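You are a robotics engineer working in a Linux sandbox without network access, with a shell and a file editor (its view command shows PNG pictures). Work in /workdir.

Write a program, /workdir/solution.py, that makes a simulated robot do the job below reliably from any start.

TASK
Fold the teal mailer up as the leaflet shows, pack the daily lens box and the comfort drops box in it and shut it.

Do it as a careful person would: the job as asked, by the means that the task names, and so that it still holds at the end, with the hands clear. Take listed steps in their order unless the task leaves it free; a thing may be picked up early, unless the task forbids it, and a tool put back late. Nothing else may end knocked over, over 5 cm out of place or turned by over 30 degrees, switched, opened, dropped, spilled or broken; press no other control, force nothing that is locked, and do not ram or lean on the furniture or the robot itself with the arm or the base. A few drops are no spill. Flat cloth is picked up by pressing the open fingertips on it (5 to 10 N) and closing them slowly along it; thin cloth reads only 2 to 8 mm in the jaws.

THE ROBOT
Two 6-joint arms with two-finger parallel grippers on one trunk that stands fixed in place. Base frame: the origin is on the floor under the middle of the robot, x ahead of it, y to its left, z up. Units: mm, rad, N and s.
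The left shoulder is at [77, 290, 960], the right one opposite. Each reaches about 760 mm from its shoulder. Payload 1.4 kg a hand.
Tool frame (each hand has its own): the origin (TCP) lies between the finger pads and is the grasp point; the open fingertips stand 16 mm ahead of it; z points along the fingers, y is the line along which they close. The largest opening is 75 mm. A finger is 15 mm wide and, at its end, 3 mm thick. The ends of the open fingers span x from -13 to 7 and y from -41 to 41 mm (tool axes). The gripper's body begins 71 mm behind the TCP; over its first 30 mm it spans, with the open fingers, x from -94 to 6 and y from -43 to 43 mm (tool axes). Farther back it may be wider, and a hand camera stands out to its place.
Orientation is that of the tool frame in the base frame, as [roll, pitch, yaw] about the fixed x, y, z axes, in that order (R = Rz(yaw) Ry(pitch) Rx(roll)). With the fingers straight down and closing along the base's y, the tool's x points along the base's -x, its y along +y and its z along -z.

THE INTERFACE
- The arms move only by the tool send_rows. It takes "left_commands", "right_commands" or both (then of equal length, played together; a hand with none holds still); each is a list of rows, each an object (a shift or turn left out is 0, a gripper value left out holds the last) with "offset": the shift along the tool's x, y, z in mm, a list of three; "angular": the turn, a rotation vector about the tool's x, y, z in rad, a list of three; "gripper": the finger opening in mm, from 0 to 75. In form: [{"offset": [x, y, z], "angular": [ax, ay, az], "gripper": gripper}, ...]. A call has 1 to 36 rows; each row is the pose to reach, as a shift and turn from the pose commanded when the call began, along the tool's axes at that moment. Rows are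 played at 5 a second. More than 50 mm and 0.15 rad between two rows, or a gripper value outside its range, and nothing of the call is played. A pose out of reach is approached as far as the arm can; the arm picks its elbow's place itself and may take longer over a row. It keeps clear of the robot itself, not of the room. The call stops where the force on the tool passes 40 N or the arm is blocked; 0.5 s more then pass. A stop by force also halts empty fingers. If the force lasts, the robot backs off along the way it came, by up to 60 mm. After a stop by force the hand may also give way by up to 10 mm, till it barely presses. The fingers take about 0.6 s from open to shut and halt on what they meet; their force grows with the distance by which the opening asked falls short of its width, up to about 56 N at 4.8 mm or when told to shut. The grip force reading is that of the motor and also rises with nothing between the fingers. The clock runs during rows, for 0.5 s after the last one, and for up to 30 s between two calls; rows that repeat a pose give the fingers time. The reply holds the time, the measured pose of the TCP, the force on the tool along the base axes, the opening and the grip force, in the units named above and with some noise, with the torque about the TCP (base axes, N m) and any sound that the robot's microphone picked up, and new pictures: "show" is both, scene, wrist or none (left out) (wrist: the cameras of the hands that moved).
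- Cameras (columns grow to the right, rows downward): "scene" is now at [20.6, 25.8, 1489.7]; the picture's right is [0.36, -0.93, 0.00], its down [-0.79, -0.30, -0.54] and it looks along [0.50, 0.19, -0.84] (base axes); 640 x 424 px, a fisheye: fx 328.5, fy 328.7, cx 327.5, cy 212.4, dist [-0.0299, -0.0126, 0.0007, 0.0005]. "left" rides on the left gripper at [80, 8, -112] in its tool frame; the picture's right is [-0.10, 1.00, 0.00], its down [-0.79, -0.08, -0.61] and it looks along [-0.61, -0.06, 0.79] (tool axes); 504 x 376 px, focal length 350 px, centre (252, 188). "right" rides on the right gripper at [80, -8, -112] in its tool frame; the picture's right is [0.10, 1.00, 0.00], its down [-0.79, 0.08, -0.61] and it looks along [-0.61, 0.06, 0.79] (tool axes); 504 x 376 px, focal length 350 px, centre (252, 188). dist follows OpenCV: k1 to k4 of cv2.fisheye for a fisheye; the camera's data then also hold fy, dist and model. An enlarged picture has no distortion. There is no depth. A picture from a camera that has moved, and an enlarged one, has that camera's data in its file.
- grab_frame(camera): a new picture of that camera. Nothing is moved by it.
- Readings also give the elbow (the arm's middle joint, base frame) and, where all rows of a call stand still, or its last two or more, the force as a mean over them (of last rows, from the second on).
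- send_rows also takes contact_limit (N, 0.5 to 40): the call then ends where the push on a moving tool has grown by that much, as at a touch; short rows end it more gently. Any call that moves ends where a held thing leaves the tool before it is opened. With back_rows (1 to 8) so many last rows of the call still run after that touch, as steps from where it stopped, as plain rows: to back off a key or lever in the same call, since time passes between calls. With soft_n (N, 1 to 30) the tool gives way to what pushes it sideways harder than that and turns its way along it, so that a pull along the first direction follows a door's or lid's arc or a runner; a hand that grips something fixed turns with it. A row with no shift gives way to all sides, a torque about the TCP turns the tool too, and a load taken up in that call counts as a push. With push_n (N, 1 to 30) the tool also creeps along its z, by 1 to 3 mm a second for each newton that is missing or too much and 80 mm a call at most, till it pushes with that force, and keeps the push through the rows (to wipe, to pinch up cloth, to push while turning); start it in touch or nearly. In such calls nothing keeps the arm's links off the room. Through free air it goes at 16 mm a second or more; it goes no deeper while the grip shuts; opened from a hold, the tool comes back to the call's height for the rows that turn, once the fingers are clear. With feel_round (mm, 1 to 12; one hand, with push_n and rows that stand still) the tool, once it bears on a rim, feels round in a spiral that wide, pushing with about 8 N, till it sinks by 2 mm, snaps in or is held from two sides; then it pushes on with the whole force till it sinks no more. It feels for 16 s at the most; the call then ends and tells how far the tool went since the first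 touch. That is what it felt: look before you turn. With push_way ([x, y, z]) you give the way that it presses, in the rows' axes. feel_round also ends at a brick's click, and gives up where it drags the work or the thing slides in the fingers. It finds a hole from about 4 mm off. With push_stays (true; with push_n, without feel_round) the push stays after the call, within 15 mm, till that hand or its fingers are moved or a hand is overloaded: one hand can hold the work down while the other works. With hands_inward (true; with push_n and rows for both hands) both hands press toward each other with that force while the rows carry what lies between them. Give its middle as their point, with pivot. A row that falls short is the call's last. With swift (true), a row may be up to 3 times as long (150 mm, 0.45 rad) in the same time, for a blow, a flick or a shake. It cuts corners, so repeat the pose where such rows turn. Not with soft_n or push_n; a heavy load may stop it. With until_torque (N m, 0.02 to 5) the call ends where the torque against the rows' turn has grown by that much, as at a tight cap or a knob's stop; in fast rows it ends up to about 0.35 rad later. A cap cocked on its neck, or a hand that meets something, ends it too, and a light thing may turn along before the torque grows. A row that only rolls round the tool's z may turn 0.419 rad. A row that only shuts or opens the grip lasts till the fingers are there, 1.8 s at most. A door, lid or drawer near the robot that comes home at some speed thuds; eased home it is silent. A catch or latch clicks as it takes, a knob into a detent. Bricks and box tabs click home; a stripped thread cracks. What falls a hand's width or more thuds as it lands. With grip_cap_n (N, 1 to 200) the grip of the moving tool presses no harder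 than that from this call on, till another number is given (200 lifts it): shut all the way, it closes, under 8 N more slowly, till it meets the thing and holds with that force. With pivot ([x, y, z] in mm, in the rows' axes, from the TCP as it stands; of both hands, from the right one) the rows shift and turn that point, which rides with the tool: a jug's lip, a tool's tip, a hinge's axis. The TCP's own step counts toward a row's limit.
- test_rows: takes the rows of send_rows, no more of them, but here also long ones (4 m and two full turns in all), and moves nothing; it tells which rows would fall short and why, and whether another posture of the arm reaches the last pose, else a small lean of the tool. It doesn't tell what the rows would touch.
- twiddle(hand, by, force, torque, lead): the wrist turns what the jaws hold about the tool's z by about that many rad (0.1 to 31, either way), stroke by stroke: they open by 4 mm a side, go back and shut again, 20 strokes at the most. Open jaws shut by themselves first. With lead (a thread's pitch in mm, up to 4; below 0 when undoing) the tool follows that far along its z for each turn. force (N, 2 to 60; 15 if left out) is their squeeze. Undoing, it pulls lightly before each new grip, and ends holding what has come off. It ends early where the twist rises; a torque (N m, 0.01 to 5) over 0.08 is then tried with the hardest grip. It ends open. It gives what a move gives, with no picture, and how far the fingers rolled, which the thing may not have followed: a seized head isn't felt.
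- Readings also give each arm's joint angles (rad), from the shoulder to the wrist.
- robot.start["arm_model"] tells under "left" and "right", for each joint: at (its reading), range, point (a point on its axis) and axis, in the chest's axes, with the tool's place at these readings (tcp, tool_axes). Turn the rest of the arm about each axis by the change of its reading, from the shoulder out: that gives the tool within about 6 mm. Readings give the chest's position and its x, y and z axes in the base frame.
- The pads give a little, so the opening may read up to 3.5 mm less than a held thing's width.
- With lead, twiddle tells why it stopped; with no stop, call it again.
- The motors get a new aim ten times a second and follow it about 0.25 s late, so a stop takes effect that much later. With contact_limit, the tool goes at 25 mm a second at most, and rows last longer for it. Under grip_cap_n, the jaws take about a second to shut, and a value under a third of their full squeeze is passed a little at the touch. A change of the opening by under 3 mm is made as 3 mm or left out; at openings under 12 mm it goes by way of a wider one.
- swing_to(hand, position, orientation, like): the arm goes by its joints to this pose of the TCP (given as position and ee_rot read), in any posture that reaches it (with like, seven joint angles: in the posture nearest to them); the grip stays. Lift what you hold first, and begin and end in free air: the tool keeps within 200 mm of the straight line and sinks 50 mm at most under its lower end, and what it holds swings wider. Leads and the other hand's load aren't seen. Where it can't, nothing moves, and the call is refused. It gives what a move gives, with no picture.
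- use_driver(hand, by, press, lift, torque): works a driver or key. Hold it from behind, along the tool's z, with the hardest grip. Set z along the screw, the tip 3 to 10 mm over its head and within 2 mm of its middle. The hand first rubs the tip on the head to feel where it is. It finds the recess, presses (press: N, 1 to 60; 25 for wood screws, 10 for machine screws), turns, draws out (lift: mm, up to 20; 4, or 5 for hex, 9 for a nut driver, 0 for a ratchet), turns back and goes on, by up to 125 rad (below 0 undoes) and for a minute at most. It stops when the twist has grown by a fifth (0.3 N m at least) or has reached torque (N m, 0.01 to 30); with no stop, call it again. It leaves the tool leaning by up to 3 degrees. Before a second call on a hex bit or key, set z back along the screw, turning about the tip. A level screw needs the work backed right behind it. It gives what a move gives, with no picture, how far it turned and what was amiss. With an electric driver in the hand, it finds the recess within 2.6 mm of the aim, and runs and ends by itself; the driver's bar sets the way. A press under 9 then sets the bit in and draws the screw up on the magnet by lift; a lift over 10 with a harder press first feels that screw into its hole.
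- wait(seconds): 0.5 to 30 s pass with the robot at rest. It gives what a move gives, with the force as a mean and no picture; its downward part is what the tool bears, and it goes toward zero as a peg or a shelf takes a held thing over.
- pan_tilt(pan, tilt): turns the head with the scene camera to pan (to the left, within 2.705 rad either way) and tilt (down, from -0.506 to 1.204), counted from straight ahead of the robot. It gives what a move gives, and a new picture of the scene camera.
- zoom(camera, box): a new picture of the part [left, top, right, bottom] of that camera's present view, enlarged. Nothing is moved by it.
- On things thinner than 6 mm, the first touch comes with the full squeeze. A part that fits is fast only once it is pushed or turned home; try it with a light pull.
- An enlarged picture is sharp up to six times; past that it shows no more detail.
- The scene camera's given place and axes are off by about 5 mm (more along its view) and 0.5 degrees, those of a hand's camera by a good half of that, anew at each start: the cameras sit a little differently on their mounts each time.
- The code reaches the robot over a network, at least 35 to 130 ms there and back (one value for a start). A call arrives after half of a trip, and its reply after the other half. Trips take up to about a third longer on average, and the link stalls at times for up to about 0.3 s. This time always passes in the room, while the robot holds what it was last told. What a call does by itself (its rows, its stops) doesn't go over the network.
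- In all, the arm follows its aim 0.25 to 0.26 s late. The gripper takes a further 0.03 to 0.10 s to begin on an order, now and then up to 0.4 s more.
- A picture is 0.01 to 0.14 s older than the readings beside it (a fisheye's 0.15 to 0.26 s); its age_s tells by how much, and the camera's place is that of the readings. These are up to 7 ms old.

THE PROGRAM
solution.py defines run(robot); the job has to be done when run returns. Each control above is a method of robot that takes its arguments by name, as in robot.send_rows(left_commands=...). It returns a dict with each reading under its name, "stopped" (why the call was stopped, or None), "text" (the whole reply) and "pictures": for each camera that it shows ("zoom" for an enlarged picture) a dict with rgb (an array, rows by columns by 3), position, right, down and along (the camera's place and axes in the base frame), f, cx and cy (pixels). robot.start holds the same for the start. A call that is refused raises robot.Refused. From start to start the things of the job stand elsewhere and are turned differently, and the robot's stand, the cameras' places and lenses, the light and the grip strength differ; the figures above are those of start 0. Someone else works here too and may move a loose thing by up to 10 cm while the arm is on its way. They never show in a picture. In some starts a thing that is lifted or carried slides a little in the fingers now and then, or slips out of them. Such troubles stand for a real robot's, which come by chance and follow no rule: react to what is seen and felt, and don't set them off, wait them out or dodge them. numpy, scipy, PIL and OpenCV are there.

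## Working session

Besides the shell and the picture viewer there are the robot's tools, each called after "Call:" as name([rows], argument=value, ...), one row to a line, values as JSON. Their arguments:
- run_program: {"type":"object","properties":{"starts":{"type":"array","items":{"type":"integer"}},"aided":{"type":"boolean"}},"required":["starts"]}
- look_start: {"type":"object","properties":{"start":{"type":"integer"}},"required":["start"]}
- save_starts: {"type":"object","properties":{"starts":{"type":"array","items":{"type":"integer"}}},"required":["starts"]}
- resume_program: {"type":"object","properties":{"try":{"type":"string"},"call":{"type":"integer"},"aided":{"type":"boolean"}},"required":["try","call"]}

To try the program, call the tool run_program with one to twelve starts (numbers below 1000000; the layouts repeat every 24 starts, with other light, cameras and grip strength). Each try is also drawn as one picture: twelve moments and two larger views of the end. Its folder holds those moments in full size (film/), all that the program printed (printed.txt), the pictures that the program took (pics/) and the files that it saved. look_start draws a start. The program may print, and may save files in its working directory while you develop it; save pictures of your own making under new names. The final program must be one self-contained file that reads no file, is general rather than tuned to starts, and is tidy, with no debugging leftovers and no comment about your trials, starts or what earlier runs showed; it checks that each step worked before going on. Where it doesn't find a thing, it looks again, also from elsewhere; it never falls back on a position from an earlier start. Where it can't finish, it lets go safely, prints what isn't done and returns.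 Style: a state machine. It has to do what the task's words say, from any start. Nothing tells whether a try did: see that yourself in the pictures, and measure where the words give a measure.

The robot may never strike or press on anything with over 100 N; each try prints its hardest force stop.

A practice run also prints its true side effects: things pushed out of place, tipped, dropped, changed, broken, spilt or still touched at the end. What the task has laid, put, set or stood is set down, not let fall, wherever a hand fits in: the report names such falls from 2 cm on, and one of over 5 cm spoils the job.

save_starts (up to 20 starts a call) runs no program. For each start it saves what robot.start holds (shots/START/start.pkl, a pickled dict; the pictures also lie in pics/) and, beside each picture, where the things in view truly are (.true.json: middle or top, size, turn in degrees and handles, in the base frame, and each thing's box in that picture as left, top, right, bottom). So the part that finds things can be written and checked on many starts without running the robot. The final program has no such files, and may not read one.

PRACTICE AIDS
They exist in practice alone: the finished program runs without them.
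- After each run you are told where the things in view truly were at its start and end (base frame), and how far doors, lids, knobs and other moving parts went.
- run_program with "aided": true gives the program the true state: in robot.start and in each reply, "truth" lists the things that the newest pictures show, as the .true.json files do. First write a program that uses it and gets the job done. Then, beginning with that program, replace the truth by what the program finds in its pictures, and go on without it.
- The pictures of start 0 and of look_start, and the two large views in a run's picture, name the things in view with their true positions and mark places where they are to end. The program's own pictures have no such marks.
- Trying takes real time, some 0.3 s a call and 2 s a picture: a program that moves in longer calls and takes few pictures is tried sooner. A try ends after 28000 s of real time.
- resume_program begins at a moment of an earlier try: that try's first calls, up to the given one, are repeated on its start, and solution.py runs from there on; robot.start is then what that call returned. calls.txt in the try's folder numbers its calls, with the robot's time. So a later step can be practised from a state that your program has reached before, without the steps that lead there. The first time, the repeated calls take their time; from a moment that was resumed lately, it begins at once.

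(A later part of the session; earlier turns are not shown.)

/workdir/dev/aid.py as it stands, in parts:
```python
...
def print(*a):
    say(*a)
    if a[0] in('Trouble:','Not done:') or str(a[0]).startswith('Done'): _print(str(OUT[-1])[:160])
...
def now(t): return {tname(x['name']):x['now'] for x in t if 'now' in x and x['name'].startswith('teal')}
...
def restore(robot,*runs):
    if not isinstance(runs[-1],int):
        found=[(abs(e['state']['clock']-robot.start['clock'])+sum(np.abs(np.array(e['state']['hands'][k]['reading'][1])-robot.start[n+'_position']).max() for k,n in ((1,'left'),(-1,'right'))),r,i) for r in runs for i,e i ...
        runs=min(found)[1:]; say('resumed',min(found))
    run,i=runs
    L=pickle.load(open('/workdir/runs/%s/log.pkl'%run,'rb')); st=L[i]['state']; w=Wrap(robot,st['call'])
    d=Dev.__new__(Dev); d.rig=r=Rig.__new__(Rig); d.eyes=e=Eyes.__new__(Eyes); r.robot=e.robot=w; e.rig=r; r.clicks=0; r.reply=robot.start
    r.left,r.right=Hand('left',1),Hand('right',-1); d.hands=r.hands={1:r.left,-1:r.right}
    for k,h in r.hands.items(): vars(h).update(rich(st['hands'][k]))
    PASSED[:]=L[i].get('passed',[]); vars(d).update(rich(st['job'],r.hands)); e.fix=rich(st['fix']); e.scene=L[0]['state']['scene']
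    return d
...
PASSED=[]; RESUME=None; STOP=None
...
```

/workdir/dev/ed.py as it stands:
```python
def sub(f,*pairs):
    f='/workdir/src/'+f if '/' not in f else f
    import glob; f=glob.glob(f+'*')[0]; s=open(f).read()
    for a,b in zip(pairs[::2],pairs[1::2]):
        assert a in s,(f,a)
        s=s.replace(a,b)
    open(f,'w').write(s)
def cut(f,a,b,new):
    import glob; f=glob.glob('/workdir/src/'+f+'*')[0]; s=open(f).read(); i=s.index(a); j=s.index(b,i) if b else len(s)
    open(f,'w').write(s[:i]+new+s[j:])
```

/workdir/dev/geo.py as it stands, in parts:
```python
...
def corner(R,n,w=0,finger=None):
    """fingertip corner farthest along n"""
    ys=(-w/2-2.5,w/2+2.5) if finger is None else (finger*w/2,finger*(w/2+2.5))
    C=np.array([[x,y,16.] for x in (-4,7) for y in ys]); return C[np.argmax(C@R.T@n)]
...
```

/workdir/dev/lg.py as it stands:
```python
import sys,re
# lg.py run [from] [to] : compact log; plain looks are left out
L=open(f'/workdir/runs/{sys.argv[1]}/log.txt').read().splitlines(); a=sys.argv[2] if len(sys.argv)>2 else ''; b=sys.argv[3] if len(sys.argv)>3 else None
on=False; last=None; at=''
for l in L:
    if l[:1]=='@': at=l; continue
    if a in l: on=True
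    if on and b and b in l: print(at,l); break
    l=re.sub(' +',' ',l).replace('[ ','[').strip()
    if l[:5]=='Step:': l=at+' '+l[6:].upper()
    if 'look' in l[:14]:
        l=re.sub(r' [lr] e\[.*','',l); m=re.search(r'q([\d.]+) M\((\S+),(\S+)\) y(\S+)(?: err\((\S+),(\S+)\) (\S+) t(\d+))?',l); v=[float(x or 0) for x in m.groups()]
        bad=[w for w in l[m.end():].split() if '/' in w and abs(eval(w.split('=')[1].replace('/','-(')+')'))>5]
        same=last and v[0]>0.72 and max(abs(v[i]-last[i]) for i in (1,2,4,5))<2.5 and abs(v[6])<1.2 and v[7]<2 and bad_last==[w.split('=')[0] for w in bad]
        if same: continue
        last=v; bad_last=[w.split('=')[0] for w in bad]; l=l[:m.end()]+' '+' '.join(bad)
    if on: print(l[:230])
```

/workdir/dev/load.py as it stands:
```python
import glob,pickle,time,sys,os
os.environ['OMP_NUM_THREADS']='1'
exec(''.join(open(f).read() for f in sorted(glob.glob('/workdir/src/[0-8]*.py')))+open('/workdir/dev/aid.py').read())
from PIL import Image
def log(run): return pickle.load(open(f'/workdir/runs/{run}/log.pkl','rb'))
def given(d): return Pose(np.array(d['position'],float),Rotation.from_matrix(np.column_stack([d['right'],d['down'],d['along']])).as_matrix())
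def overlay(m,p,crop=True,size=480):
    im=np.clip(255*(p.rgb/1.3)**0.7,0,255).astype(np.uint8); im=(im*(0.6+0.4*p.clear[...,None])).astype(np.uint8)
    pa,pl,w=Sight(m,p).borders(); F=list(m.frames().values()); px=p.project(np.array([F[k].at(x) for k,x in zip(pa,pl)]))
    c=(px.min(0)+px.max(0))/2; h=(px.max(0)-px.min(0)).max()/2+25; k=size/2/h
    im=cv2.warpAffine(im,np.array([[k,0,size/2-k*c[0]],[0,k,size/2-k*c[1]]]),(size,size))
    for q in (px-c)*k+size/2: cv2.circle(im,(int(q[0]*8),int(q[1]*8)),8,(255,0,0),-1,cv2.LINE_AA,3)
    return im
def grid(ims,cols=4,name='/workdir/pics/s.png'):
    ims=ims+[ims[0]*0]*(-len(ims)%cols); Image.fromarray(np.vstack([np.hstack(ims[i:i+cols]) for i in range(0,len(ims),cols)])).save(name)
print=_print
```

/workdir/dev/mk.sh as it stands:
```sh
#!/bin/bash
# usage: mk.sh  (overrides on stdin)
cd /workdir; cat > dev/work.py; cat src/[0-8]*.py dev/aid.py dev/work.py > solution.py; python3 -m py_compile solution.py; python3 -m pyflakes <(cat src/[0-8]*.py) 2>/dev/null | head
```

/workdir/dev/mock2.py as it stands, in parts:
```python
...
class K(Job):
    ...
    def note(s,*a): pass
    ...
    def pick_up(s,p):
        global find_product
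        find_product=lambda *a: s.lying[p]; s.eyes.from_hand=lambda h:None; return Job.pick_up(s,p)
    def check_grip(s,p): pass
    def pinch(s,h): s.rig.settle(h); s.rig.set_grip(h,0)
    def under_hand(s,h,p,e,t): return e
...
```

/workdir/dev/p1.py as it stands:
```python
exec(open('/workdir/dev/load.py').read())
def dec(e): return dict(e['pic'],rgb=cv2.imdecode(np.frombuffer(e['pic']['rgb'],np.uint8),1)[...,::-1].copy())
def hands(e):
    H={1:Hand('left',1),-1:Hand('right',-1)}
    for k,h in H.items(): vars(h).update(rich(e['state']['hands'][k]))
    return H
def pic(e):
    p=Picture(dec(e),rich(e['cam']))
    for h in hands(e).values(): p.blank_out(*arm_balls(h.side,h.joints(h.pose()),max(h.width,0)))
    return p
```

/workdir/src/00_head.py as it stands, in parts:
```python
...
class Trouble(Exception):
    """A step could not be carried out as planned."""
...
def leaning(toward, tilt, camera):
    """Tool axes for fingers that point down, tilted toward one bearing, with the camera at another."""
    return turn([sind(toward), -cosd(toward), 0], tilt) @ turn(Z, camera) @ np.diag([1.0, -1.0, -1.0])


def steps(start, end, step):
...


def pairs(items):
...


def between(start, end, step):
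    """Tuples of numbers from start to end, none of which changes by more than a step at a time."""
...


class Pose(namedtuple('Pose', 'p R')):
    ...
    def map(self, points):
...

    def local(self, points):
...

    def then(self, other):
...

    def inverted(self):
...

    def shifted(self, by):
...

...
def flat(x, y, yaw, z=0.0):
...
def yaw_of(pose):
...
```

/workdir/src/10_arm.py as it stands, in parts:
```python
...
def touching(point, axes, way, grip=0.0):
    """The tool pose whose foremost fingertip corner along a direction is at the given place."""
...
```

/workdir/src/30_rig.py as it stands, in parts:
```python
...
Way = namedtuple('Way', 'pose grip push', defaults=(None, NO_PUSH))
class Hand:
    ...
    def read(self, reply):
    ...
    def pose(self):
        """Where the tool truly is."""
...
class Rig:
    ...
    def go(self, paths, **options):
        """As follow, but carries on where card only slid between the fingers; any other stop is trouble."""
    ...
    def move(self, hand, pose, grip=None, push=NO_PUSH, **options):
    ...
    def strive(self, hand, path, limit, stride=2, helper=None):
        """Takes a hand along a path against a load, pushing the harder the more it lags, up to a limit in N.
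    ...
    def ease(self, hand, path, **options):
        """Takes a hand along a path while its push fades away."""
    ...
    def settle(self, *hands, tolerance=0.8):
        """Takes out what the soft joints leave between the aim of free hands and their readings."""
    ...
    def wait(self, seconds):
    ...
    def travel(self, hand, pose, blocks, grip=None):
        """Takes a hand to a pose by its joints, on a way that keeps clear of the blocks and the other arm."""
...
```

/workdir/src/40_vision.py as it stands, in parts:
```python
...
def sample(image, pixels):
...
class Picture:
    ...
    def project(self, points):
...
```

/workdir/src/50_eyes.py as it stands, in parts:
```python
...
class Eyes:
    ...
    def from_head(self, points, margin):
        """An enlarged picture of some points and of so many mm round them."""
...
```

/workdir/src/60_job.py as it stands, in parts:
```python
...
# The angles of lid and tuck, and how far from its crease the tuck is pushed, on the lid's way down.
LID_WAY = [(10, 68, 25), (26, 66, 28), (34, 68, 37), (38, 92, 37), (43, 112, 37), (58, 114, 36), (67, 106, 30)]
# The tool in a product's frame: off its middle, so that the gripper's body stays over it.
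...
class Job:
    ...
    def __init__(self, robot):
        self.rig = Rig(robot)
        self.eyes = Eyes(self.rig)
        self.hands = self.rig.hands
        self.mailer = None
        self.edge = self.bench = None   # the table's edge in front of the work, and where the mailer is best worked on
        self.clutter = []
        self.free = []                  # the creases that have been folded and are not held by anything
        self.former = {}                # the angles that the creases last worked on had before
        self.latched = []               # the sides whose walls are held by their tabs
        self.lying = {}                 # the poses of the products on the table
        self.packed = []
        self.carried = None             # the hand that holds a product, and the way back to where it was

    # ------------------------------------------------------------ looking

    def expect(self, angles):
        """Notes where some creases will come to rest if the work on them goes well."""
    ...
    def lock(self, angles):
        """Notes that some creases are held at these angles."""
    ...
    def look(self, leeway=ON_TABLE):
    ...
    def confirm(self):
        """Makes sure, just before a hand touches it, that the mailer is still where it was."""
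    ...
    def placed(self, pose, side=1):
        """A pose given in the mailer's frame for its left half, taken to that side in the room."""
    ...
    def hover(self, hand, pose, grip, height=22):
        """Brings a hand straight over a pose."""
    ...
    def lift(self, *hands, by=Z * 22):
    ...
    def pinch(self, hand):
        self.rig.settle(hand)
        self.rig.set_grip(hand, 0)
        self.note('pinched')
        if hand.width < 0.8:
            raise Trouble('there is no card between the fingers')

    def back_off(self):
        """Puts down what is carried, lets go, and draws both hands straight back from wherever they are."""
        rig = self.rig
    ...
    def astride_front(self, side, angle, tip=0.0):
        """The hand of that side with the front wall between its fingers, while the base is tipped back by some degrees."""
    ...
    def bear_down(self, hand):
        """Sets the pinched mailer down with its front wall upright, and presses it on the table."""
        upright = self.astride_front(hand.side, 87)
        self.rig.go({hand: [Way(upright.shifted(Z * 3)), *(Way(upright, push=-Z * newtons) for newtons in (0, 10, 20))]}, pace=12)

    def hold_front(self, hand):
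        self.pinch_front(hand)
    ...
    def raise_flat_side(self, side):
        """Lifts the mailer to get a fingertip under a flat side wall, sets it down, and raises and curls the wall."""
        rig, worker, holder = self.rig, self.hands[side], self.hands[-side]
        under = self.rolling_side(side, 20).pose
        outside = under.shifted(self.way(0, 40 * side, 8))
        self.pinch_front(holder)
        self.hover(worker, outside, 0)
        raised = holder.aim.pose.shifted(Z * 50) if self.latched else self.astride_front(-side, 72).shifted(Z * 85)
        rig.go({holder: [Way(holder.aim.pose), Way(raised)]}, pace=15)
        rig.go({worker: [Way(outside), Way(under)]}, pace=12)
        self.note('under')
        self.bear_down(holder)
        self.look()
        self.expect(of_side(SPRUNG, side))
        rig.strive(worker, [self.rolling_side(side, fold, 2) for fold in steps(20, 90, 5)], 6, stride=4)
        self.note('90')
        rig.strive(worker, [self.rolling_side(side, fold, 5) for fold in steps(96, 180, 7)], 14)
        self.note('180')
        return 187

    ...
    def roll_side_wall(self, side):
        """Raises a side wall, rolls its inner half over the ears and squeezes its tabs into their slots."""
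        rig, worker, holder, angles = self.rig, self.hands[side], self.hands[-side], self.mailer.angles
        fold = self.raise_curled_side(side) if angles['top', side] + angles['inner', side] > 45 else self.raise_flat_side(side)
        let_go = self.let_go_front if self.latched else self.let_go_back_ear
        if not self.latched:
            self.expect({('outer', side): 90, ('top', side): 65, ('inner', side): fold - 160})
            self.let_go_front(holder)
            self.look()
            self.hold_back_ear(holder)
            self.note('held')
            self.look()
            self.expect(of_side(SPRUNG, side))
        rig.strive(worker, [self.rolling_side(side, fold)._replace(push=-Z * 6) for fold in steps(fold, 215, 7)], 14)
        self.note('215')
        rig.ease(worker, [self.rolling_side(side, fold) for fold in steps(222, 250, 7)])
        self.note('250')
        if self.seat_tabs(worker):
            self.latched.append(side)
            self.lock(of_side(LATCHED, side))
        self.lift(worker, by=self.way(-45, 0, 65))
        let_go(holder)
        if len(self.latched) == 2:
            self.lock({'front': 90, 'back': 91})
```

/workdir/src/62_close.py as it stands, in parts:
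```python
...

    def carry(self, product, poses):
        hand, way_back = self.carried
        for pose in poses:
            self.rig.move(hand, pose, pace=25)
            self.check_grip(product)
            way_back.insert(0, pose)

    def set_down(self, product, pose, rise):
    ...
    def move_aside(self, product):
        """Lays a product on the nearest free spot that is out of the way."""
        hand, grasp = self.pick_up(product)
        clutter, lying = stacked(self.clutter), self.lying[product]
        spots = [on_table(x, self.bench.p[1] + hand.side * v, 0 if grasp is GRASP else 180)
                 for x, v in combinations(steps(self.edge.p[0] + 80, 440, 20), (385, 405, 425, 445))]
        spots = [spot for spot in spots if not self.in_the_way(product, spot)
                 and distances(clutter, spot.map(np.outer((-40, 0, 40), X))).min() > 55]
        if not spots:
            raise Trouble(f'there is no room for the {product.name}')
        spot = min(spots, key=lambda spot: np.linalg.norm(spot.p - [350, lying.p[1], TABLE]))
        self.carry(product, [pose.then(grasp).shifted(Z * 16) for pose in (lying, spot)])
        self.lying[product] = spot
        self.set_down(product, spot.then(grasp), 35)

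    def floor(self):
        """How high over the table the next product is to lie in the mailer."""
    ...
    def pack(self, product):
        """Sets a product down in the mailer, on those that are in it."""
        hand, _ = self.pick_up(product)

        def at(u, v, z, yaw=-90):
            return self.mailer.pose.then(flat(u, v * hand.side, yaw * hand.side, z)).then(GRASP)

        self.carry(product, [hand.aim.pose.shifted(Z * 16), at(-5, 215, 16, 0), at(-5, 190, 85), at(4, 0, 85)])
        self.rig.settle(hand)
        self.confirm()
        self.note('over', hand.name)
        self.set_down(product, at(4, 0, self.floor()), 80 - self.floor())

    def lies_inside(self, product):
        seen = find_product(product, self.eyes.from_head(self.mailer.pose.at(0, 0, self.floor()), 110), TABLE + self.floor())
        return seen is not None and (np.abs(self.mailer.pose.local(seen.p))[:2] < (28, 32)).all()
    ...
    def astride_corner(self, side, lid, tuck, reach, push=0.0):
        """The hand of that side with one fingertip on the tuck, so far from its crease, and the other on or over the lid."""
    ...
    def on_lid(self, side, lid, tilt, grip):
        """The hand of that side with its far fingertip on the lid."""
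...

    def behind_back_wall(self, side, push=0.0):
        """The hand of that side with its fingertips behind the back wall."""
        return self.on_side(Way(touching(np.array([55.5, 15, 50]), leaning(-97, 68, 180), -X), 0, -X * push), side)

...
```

View /workdir/pics/s.png

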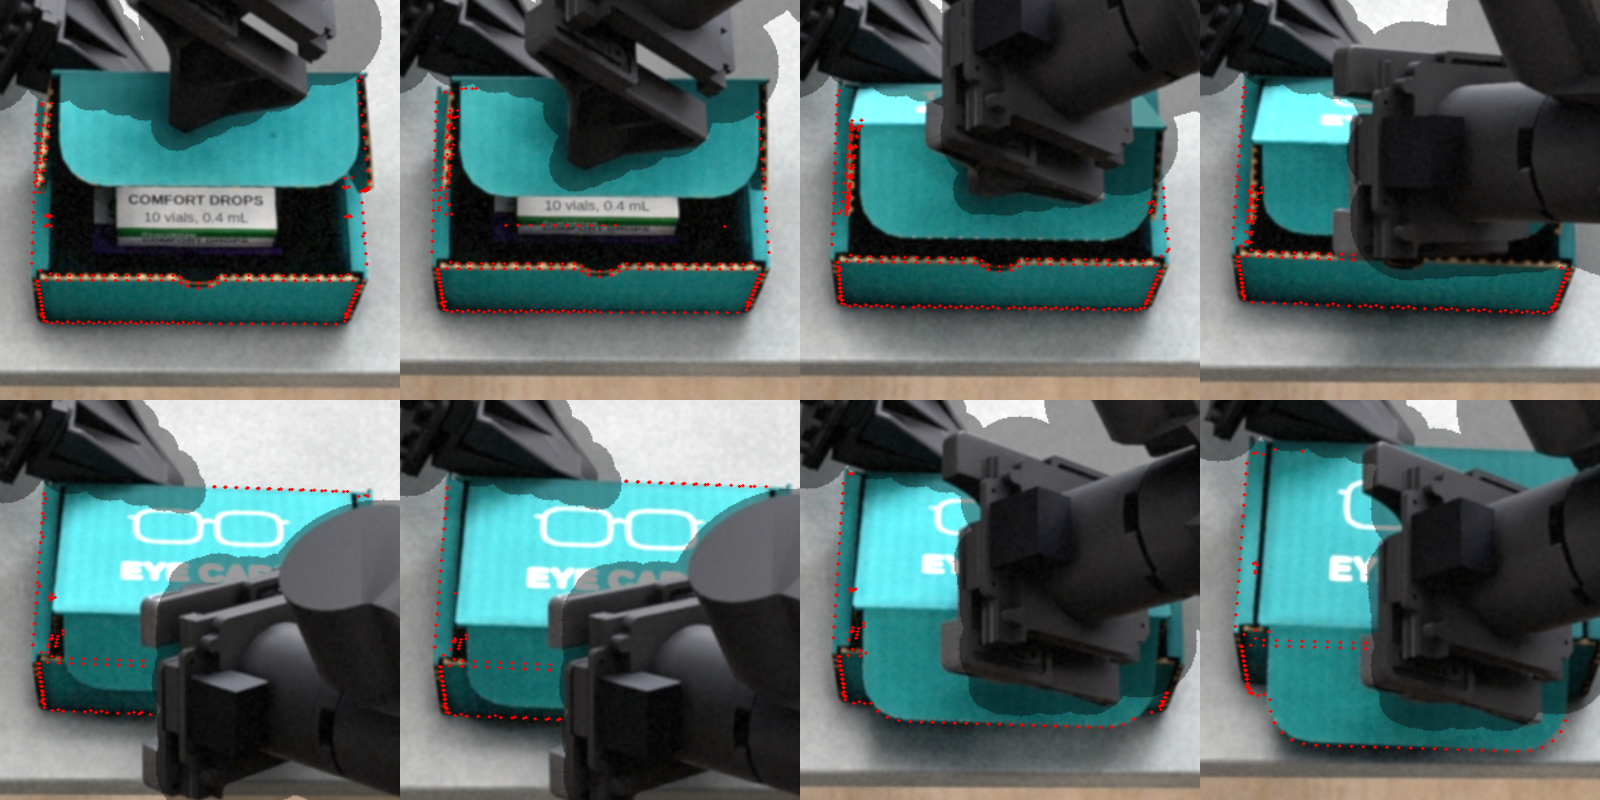

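```bash
cd /workdir && grep -E '^\s+\[(49|5[0-7])\]' runs/062_start0/log.txt | sed -E 's/ +/ /g; s/Lbe.*(lid=)/\1/; s/daily.*\|/|/'; ls runs/051_start0; grep -n -iE 'lid=.*tuck' runs/051_start0/printed.txt runs/051_start0/log.txt 2>/dev/null | tail -14 | sed -E 's/ +/ /g; s/Lbe.*(lid=)/\1/' | cut -c1-220
```

```text
 [49] 10,68: M(378,-47,741) y0 t0 lid=13 tuck=62 | l e[0 0 0] F[ 0 0 -1] w0.0 P[0 0 0] r e[ 0 -2 -1] F[-2 -2 0] w39.9 P[ 0 1 -3]
 [50] 26,66: M(377,-47,741) y0 t0 lid=22 tuck=80 | l e[-1 0 -1] F[ 4 -1 -3] w0.0 P[0 1 0] r e[ 0 -1 -1] F[1 0 1] w42.9 P[-1 0 -3]
 [51] 34,68: M(377,-47,742) y0 t0 lid=28 tuck=82 | l e[ 1 -1 1] F[ 2 -1 -1] w0.0 P[-1 1 0] r e[ 0 0 -1] F[4 1 2] w52.8 P[-1 0 -3]
 [52] 38,92: M(381,-46,741) y-1 t0 lid=40 tuck=90 | l e[0 0 0] F[ 0 0 -1] w0.0 P[0 1 0] r e[-2 -2 -1] F[0 0 3] w44.1 P[ 2 2 -4]
 [53] 43,112: M(383,-42,741) y-2 t0 lid=48 tuck=108 | l e[ 2 0 -1] F[ 2 -1 -3] w0.0 P[-1 2 0] r e[0 0 0] F[-4 0 2] w38.1 P[ 3 1 -2]
 [54] 58,114: M(386,-41,742) y-2 t0 lid=68 tuck=95 | l e[4 0 1] F[9 0 0] w0.0 P[-3 2 0] r e[-5 -2 -8] F[-7 -2 2] w35.7 P[4 0 0]
 [55] 67,106: M(385,-41,741) y-2 t0 lid=72 tuck=90 | l e[ 4 -2 1] F[2 1 1] w0.0 P[-4 2 -1] r e[-2 -1 -4] F[-3 1 3] w35.7 P[ 1 -1 -1]
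 [56] in: M(385,-40,741) y-2 t0 lid=74 tuck=60 | l e[ 4 -1 1] F[-1 0 1] w0.0 r e[ 3 -1 -1] F[-2 -2 2] w53.7 P[-1 0 -3]
 [57] pressed: M(387,-36,741) y-2 t0 lid=87 tuck=36 | l e[ 5 -2 2] F[-1 0 0] w0.0 r e[3 3 4] F[-6 -9 20] w53.7 P[ 0 0 -5]
calls.txt
film
film.png
log.pkl
pics
printed.txt
sheet.png
solution.py
runs/051_start0/printed.txt:1:14,68: M(377,-10,741) y4 t0 Lw=84.4 Rw=85.1 lid=13.6 tuck=67.9 | l e[ 0 2 -1] F[1 1 1] w40 P[ 0 -2 -3] r e[2 0 1] F[-2 0 0] w0 P[ 0 -1 1]
runs/051_start0/printed.txt:2:26,66: M(377,-10,741) y4 t0 Lw=84.5 Rw=85.1 lid=23.8 tuck=69.7 | l e[-1 1 0] F[-1 2 1] w43 P[-1 -2 -4] r e[ 0 0 -1] F[-3 0 0] w0 P[0 0 0]
runs/051_start0/printed.txt:3:34,68: M(377,-10,741) y4 t0 Lw=86.0 Rw=86.0 lid=28.5 tuck=79.3 | l e[ 0 3 -2] F[0 1 0] w52 P[-1 -1 -3] r e[ 0 0 -1] F[ 3 0 -2] w0 P[0 0 0]
runs/051_start0/printed.txt:4:38,92: M(379,-11,741) y5 t0 Lw=87.7 Rw=87.7 lid=38.0 tuck=91.2 | l e[-1 0 -1] F[-1 0 2] w44 P[ 1 -1 -3] r e[ 0 0 -1] F[ 6 0 -2] w0 P[0 0 0]
runs/051_start0/printed.txt:5:43,112: M(380,-13,741) y6 t0 Lw=88.0 Rw=88.0 lid=44.0 tuck=114.5 | l e[3 0 1] F[ 0 -2 2] w38 P[ 2 0 -1] r e[ 1 0 -1] F[ 4 0 -1] w0 P[-1 0 0]
runs/051_start0/printed.txt:6:58,114: M(381,-12,741) y5 t0 Lw=88.4 Rw=88.4 lid=60.0 tuck=115.4 | l e[ 1 2 -2] F[-2 0 2] w36 P[0 2 1] r e[0 1 1] F[-3 0 2] w0 P[-1 0 0]
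runs/051_start0/printed.txt:8:67,106: M(380,-10,741) y5 t0 Lw=88.6 Rw=88.6 lid=69.9 tuck=105.5 | l e[-1 4 -4] F[-1 1 -1] w34 P[ 1 0 -1] r e[0 0 0] F[0 1 1] w0 P[-1 -1 0]
runs/051_start0/printed.txt:9:in: M(379,-11,741) y5 t0 Lw=88.7 Rw=88.7 lid=71.6 tuck=103.3 | l e[ 3 1 -1] F[-1 2 2] w54 P[-1 0 -3] r e[0 0 0] F[-3 0 1] w0
runs/051_start0/printed.txt:10:pressed: M(379,-11,741) y5 t0 Lw=89.1 Rw=89.1 lid=91.5 tuck=88.1 | l e[ 0 2 -2] F[-3 2 1] w53 P[ 0 -1 -2] r e[0 1 0] F[ 3 -1 0] w0
runs/051_start0/printed.txt:11:shut: M(379,-11,741) y5 t0 Lw=89.1 Rw=89.1 lid=91.5 tuck=88.1 | l e[ 1 2 -1] F[ 0 -1 -2] w53 r e[0 1 1] F[-6 0 1] w0
runs/051_start0/printed.txt:12:look: M(379,-11,741) y5 t0 Lw=89.1 Rw=89.1 lid=91.5 tuck=88.1 | l e[ 1 2 -1] F[ 0 -1 -2] w53 r e[0 1 1] F[-6 0 1] w0
```

```bash
cd /workdir && cat > /tmp/e.py <<'EOF'
import sys; sys.path.insert(0,'dev')
from ed import *
cut('62','    def behind_back_wall',None,'''    def behind_back_wall(self, side):
        """The hand of that side with its fingertips behind the back wall."""
        return self.placed(touching(np.array([55.5, 15, 50]), leaning(-97, 68, 180), -X), side)

    def rim_shows(self, side):
        """Whether the front wall's cut edge shows on that side, as it does unless the tuck lies over it."""
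        rim = self.mailer.pose.map(np.array([[(u, v * side, 64.5) for v in range(44, 62, 2)] for u in steps(-57, -51, 0.5)]))
        picture = self.eyes.from_head(rim, 100)
        self.note('rim %.2f' % sample(picture.teal, picture.project(rim)).mean(1).min())
        return sample(picture.teal, picture.project(rim)).mean(1).min() < 0

    def swing_lid(self, worker, helper):
        """Swings the lid down with its tuck bent far enough to pass inside the front wall, further after each miss."""
        rig, side, lid, tuck = self.rig, worker.side, self.mailer.angles['lid'], self.mailer.angles['tuck']
        start, stop = self.astride_corner(side, lid, tuck, 25), self.behind_back_wall(-side).shifted(self.way(-2, 0, 0))
        self.travel(helper, stop.shifted(self.way(28, -40 * side, 10)), 0)
        self.hover(worker, start.pose, start.grip)
        self.confirm()
        rig.go({helper: [Way(stop.shifted(self.way(11, 0, 0))), Way(stop)]}, pace=6)
        rig.settle(helper)
        self.look()
        rig.move(worker, self.astride_corner(side, lid, tuck, 25).pose.shifted(Z * 5), pace=12)
        rig.settle(worker)
        way = [(max(angle, lid + 2 + i), fold + 8 * self.misses * (fold > 110), reach) for i, (angle, fold, reach) in enumerate(LID_WAY)]
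        for a, b in pairs([(lid, tuck, 25), *way]):
            corners = between(a, b, 4)
            self.expect({'lid': 40, 'tuck': 60})
            rig.strive(worker, [self.astride_corner(side, *corner, min((corner[0] - lid) / 12, 1)) for corner in corners], 8,
                       helper=[Way(stop, push=self.way(np.interp(corner[0], [34, 58], [0, -1]), 0, 0)) for corner in corners])
            self.note('%d,%d' % b[:2])
            self.lock({'lid': b[0], 'tuck': b[1]})
            self.look()
        self.expect({'lid': 45, 'tuck': 60})
        rig.go({worker: [self.on_lid(side, *corner) for corner in ((68, 32, 38), (70, 18, 46), (72, 8, 54))], helper: [Way(stop)]}, pace=4)
        self.note('in')
        return self.rim_shows(-side)

    def shut_lid(self):
        """Gets the tuck inside the front wall, presses the lid home and holds it there until its crease has set."""
        side = 1 if self.mailer.pose.p[1] > 0 else -1
        rig, worker, helper, lid = self.rig, self.hands[side], self.hands[-side], self.mailer.angles['lid']
        if lid > 65 and self.rim_shows(-side):
            self.hover(worker, self.on_lid(side, lid, 8, 54).pose, 54)
            self.confirm()
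        elif not self.swing_lid(worker, helper):
            self.misses += 1
            rig.ease(worker, [self.on_lid(side, angle, 8, 54) for angle in steps(72, 25, 6)])
            raise Trouble('the tuck went down outside the front wall')
        self.lock({'lid': 72})
        self.expect({'lid': 90, 'tuck': 88})
        rig.strive(worker, [self.on_lid(side, angle, 8, 54) for angle in steps(74, 92, 3)], 12)
        self.note('pressed')
        rig.wait(25)
        self.lift(worker, by=self.way(-10, 30 * side, 110))
        if lid <= 65:
            self.lift(helper, by=self.way(28, -40 * side, 10))
''')
sub('60','(38, 92, 37), (43, 112, 37), (58, 114, 36), (67, 106, 30)]','(38, 92, 37), (42, 116, 37), (46, 118, 37), (58, 118, 36), (67, 108, 30)]',
"""        self.carried = None             # the hand that holds a product, and the way back to where it was
""","""        self.carried = None             # the hand that holds a product, and the way back to where it was
        self.misses = 0                 # how often the tuck has gone down outside the front wall
""")
sub('/workdir/dev/aid.py',"PASSED[:]=L[i]","d.misses=0; PASSED[:]=L[i]")
sub('/workdir/dev/mock2.py',"    def check_grip","    def rim_shows(s,side): return True\n    def check_grip")
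EOF
python3 /tmp/e.py;  python3 dev/mock2.py 0 11; echo "TRIES_A_STEP=3; RESUME=('062_start0',); QUIET=['ear','inner','outer','top']" | dev/mk.sh
```

```text
0 18 steps 777 s; cpu 9 ['Done: the mailer is folded, packed and shut.'] ['Done: the mailer is folded, packed and shut.'] {}
11 19 steps 800 s; cpu 9 ['Done: the mailer is folded, packed and shut.'] ['Done: the mailer is folded, packed and shut.'] {}
```

Call:
resume_program(try="062_start0", call=1240, aided=true)

```text
start 0: the program ran to its end; ended at 1215 s after 148 calls; force stops 0; side effects: none; picture: runs/063_start0/film.png
truly, at the start (base frame, mm): teal mailer middle [461.0, -58.0, 741.0], turned -86.0 degrees; daily lens box middle [450.0, 282.0, 750.0], turned 140.0 degrees; teal mailer inside top [465.0, -57.0, 743.0], turned -86.0 degrees; comfort drops box middle [468.0, -362.0, 749.0], turned -164.0 degrees; teal mailer left front ear middle [370.0, 45.0, 741.0], turned to -0.0 degrees (shut 90.0, open 0.0); teal mailer left inner wall middle [448.0, 131.0, 741.0], turned to 0.0 degrees (shut 90.0, open 0.0); teal mailer left wall top middle [450.0, 97.0, 741.0], turned to 0.0 degrees (shut 90.0, open 0.0); teal mailer left outer wall middle [453.0, 62.0, 741.0], turned to -0.0 degrees (shut 90.0, open 0.0); teal mailer front wall middle [376.0, -63.0, 741.0], turned to 0.0 degrees (shut 90.0, open 0.0); teal mailer left back ear middle [537.0, 56.0, 741.0], turned to 0.0 degrees (shut 90.0, open 0.0); mailing box middle [617.0, -518.0, 770.0], turned 155.0 degrees; teal mailer back wall middle [546.0, -52.0, 741.0], turned to -0.0 degrees (shut 90.0, open 0.0); teal mailer right front ear middle [384.0, -172.0, 741.0], turned to -0.0 degrees (shut 90.0, open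 0.0); teal mailer left lid wing middle [623.0, 53.0, 741.0], turned to 0.0 degrees (shut 90.0, open 0.0); teal mailer right inner wall middle [473.0, -246.0, 741.0], turned to 0.0 degrees (shut 90.0, open 0.0); teal mailer right outer wall middle [469.0, -177.0, 741.0], turned to -0.0 degrees (shut 90.0, open 0.0)
truly, at the end (base frame, mm): teal mailer middle [377.0, -48.0, 741.0], turned -91.0 degrees; daily lens box middle [384.0, -45.0, 753.0], turned 88.0 degrees; teal mailer right wall top middle [376.0, -133.0, 805.0], turned to 83.5 degrees (shut 90.0, open 0.0); teal mailer right front ear middle [345.0, -132.0, 772.0], turned to 89.5 degrees (shut 90.0, open 0.0); teal mailer right outer wall middle [376.0, -136.0, 773.0], turned to 89.6 degrees (shut 90.0, open 0.0); teal mailer right inner wall middle [376.0, -129.0, 774.0], turned to 95.8 degrees (shut 90.0, open 0.0); teal mailer right lid wing middle [377.0, -125.0, 779.0], turned to 89.1 degrees (shut 90.0, open 0.0); mailing box middle [617.0, -518.0, 770.0], turned 155.0 degrees; orange t-shirt middle [652.0, 387.0, 768.0], its own corners (two of the hem, then the upper outer ends) [[589.0, 405.0, 742.0], [618.0, 318.0, 742.0], [648.0, 291.0, 741.0], [608.0, 469.0, 741.0]], the middle of its top edge [752.0, 366.0, 742.0], 20% lying open
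truly, parts that move: teal mailer left front ear turns from 90 (shut) to 0 (open) degrees: -0 at the start, -0 to 89.5 on the way, 89.5 at the end; teal mailer left inner wall turns from 90 (shut) to 0 (open) degrees: 0 at the start, 0 to 97.8 on the way, 97.7 at the end; teal mailer left wall top turns from 90 (shut) to 0 (open) degrees: 0 at the start, 0 to 81.6 on the way, 81.6 at the end; teal mailer left outer wall turns from 90 (shut) to 0 (open) degrees: -0 at the start, -0 to 89.6 on the way, 89.6 at the end; teal mailer front wall turns from 90 (shut) to 0 (open) degrees: 0 at the start, 0 to 91 on the way, 89.4 at the end; teal mailer left back ear turns from 90 (shut) to 0 (open) degrees: 0 at the start, 0 to 0 on the way, 0 at the end; teal mailer back wall turns from 90 (shut) to 0 (open) degrees: -0 at the start, -0 to 91.2 on the way, 91 at the end; teal mailer right front ear turns from 90 (shut) to 0 (open) degrees: -0 at the start, -0 to 89.5 on the way, 89.5 at the end
Done: the mailer is folded, packed and shut.
```

```bash
cd /workdir; python3 dev/lg.py 063_start0 | head -60
```

```text
resumed (np.float64(0.5), '062_start0', 47)
@1240 [0] t=1098.3 SHUT THE LID
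[1] look q0.89 M(384,-47) y-0 err(6,0) -0.2 t0 
[3] 10,68: M(377,-47,741) y0 t0 Lw=82 Rw=80 back=91 front=89 lid=13 tuck=61 | l e[-1 0 0] F[-3 2 0] w0.0 P[0 -1 0] r e[1 -1 -1] F[-2 -1 -1] w40.2 P[0 2 -2]
[4] look q0.79 M(384,-47) y-0 err(7,0) -0.2 t0 tuck=68/61
[5] 26,66: M(377,-47,741) y0 t0 Lw=83 Rw=82 back=91 front=89 lid=22 tuck=80 | l e[0 0 1] F[-4 1 1] w0.0 P[0 0 -1] r e[-1 -1 -1] F[2 1 2] w43.2 P[-1 0 -2]
[6] look q0.60 M(383,-47) y-0 err(6,-0) -0.2 t0 tuck=66/80
[7] look1 q0.59 M(383,-47) y-0 err(6,-0) -0.2 t0 tuck=66/80
[8] 34,68: M(377,-47,742) y0 t1 Lw=86 Rw=86 back=91 front=89 lid=28 tuck=84 | l e[-1 0 0] F[1 0 0] w0.0 P[0 0 0] r e[1 -2 -1] F[-1 -1 0] w52.8 P[-1 0 -2]
[9] look q0.70 M(383,-48) y-0 err(6,-1) -0.2 t1 lid=34/28 tuck=68/84
[10] look1 q0.70 M(383,-48) y-0 err(6,-1) -0.2 t1 lid=34/28 tuck=68/84
[11] 38,92: M(379,-47,741) y-1 t0 Lw=88 Rw=88 back=91 front=89 lid=41 tuck=91 | l e[1 0 0] F[0 0 0] w0.0 P[0 0 0] r e[-2 -2 -2] F[-1 0 0] w44.1 P[2 2 -3]
[12] look q0.74 M(385,-47) y-1 err(6,0) -0.1 t0 
[13] 42,116: M(381,-45,741) y-2 t0 Lw=88 Rw=88 back=91 front=89 lid=44 tuck=123 | l e[2 0 0] F[2 0 1] w0.0 P[-2 1 -1] r e[2 0 1] F[-4 -3 2] w35.4 P[3 1 -2]
[14] look q0.79 M(387,-45) y-2 err(6,0) -0.2 t0 tuck=116/123
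[15] 46,118: M(380,-46,741) y-2 t0 Lw=88 Rw=88 back=91 front=89 lid=49 tuck=123 | l e[1 0 1] F[-1 0 0] w0.0 P[-2 1 0] r e[-3 -3 -5] F[-5 -2 3] w35.4 P[3 1 -2]
[16] look q0.75 M(387,-47) y-2 err(7,-1) -0.3 t0 
[17] 58,118: M(380,-48,741) y-2 t0 Lw=88 Rw=88 back=91 front=89 lid=59 tuck=125 | l e[1 -1 0] F[-3 0 2] w0.0 P[-2 1 -1] r e[0 -2 -3] F[-1 -1 0] w33.3 P[1 0 0]
[18] look q0.80 M(385,-48) y-2 err(5,-0) -0.2 t0 tuck=118/125
[19] 67,108: M(378,-50,741) y-1 t0 Lw=89 Rw=89 back=91 front=89 lid=67 tuck=117 | l e[-1 -1 0] F[-1 0 -1] w0.0 P[-1 1 0] r e[0 0 -1] F[1 1 0] w33.9 P[0 0 -3]
[21] in: M(375,-50,741) y-1 t0 Lw=89 Rw=89 back=91 front=89 lid=70 tuck=104 | l e[1 -1 2] F[-2 1 0] w0.0 r e[6 1 1] F[0 -1 3] w54.3 P[-1 0 -3]
[22] rim -1.00: M(375,-50,741) y-1 t0 Lw=89 Rw=89 back=91 front=89 lid=72 tuck=103 | l e[1 -1 2] F[-2 1 0] w0.0 r e[6 1 1] F[0 -1 3] w54.3 P[-1 0 -3]
[23] pressed: M(377,-48,741) y-1 t0 Lw=89 Rw=89 back=91 front=89 lid=92 tuck=88 | l e[2 -1 2] F[-2 0 0] w0.0 r e[1 -1 0] F[-2 -3 7] w54.0 P[0 1 -1]
[24] look q0.87 M(384,-48) y-1 err(7,0) -0.3 t0 
Done: the mailer is folded, packed and shut.
end t=1214.7
```

```bash
cd /workdir && tail -4 runs/063_start0/log.txt; python3 - <<'EOF'
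exec(open('/workdir/dev/p1.py').read())
L=log('063_start0')
e=[e for e in L if e['tag']=='look'][-1]
print({k:v for k,v in now(e['truth']).items()})
grid([cv2.resize(dec(L[i])['rgb'],(480,480)) for i in (17,22,23)]+[cv2.resize(dec(e)['rgb'],(480,480))],4)
EOF
```

```text
  [24] look q0.87 M(384,-48) y-1 err(7,0) -0.3 t0 lid=92 tuck=88 Lw=76 Rw=87/89 
@1388 [25] t=1214.7
Done: the mailer is folded, packed and shut.
end t=1214.7
{('top', -1): 83.5, ('front ear', -1): 89.5, ('outer', -1): 89.6, ('inner', -1): 95.8, ('wing', -1): 89.1}
```

View /workdir/pics/s.png

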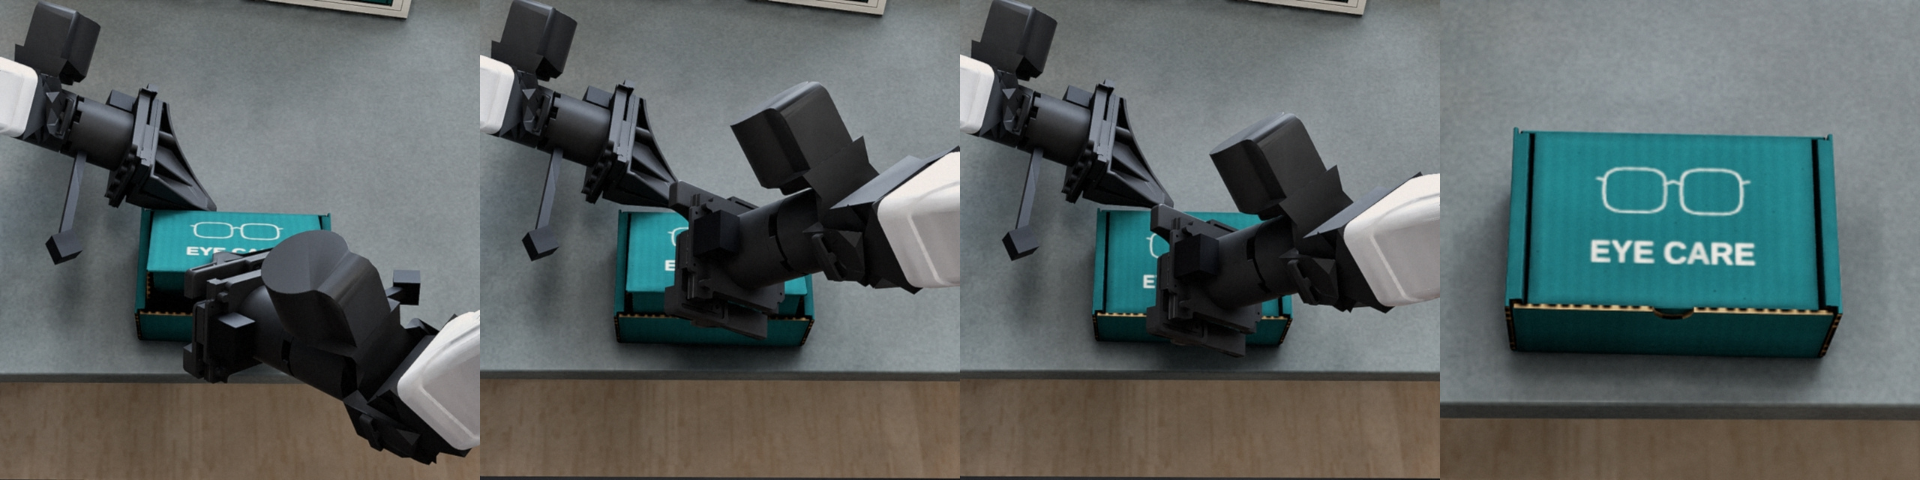

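```bash
cd /workdir && cat > /tmp/e.py <<'EOF'
import sys; sys.path.insert(0,'dev')
from ed import *
sub('62',"""            self.lock({'lid': b[0], 'tuck': b[1]})
            self.look()
""","""            if b[1] > 90:
                self.lock({'lid': b[0], 'tuck': b[1]})
                self.look()
""","""        self.carry(product, [hand.aim.pose.shifted(Z * 16), at(-5, 215, 16, 0), at(-5, 190, 85), at(4, 0, 85)])
        self.rig.settle(hand)
        self.confirm()
        self.note('over', hand.name)
        self.set_down(product, at(4, 0, self.floor()), 80 - self.floor())
""","""        self.carry(product, [hand.aim.pose.shifted(Z * 16), at(-5, 215, 16, 0), at(-5, 190, 85), at(4, 0, 85)])
        self.rig.settle(hand)
        self.confirm()
        slid = self.slid(hand, product, grasp)
        self.carry(product, [at(4, 0, height).shifted(-slid) for height in (85, self.floor() + 16)])
        self.note('over', hand.name)
        self.set_down(product, at(4, 0, self.floor()).shifted(-slid), 80 - self.floor())
""","""        hand, _ = self.pick_up(product)
""","""        hand, grasp = self.pick_up(product)
""","""    def carry(self""","""    def slid(self, hand, product, grasp):
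        \"\"\"How far a product has slid lengthwise in the fingers.\"\"\"
        held = hand.pose().then(grasp.inverted())
        return held.R[:, 0] * held.local(self.under_hand(hand, product, flat(*held.p[:2], yaw_of(held), held.p[2]), 35).p)[0]

    def carry(self""")
sub('60',"""        self.note('pinched')
        if hand.width < 0.8:
""","""        self.note('pinched')
        self.check_pinch(hand)

    def check_pinch(self, hand):
        if hand.width < 0.8:
""","""        upright = self.astride_front(hand.side, 87)
""","""        upright = self.astride_front(hand.side, 87)
        self.check_pinch(hand)
""","""for newtons in (0, 10, 20))]}, pace=12)
""","""for newtons in (0, 10, 20))]}, pace=12)
        self.check_pinch(hand)
""","""        rig.go({worker: [Way(outside), Way(under)]}, pace=12)
        self.note('under')""","""        self.check_pinch(holder)
        rig.go({worker: [Way(outside), Way(under)]}, pace=12)
        self.note('under')""",
"fold = self.raise_curled_side","begun = self.raise_curled_side","('inner', side): fold - 160","('inner', side): begun - 160","for fold in steps(fold, 215, 7)","for fold in steps(begun, 215, 7)")
sub('/workdir/dev/mock2.py',"    def check_grip","    def check_pinch(s,h): pass\n    def check_grip")
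EOF
python3 /tmp/e.py;  python3 dev/mock2.py 7 9; echo "TRIES_A_STEP=3" | dev/mk.sh; tar czf backup/src_064.tgz src
```

```text
7 18 steps 782 s; cpu 8 ['Done: the mailer is folded, packed and shut.'] ['Done: the mailer is folded, packed and shut.'] {}
9 19 steps 804 s; cpu 9 ['Done: the mailer is folded, packed and shut.'] ['Done: the mailer is folded, packed and shut.'] {}
```

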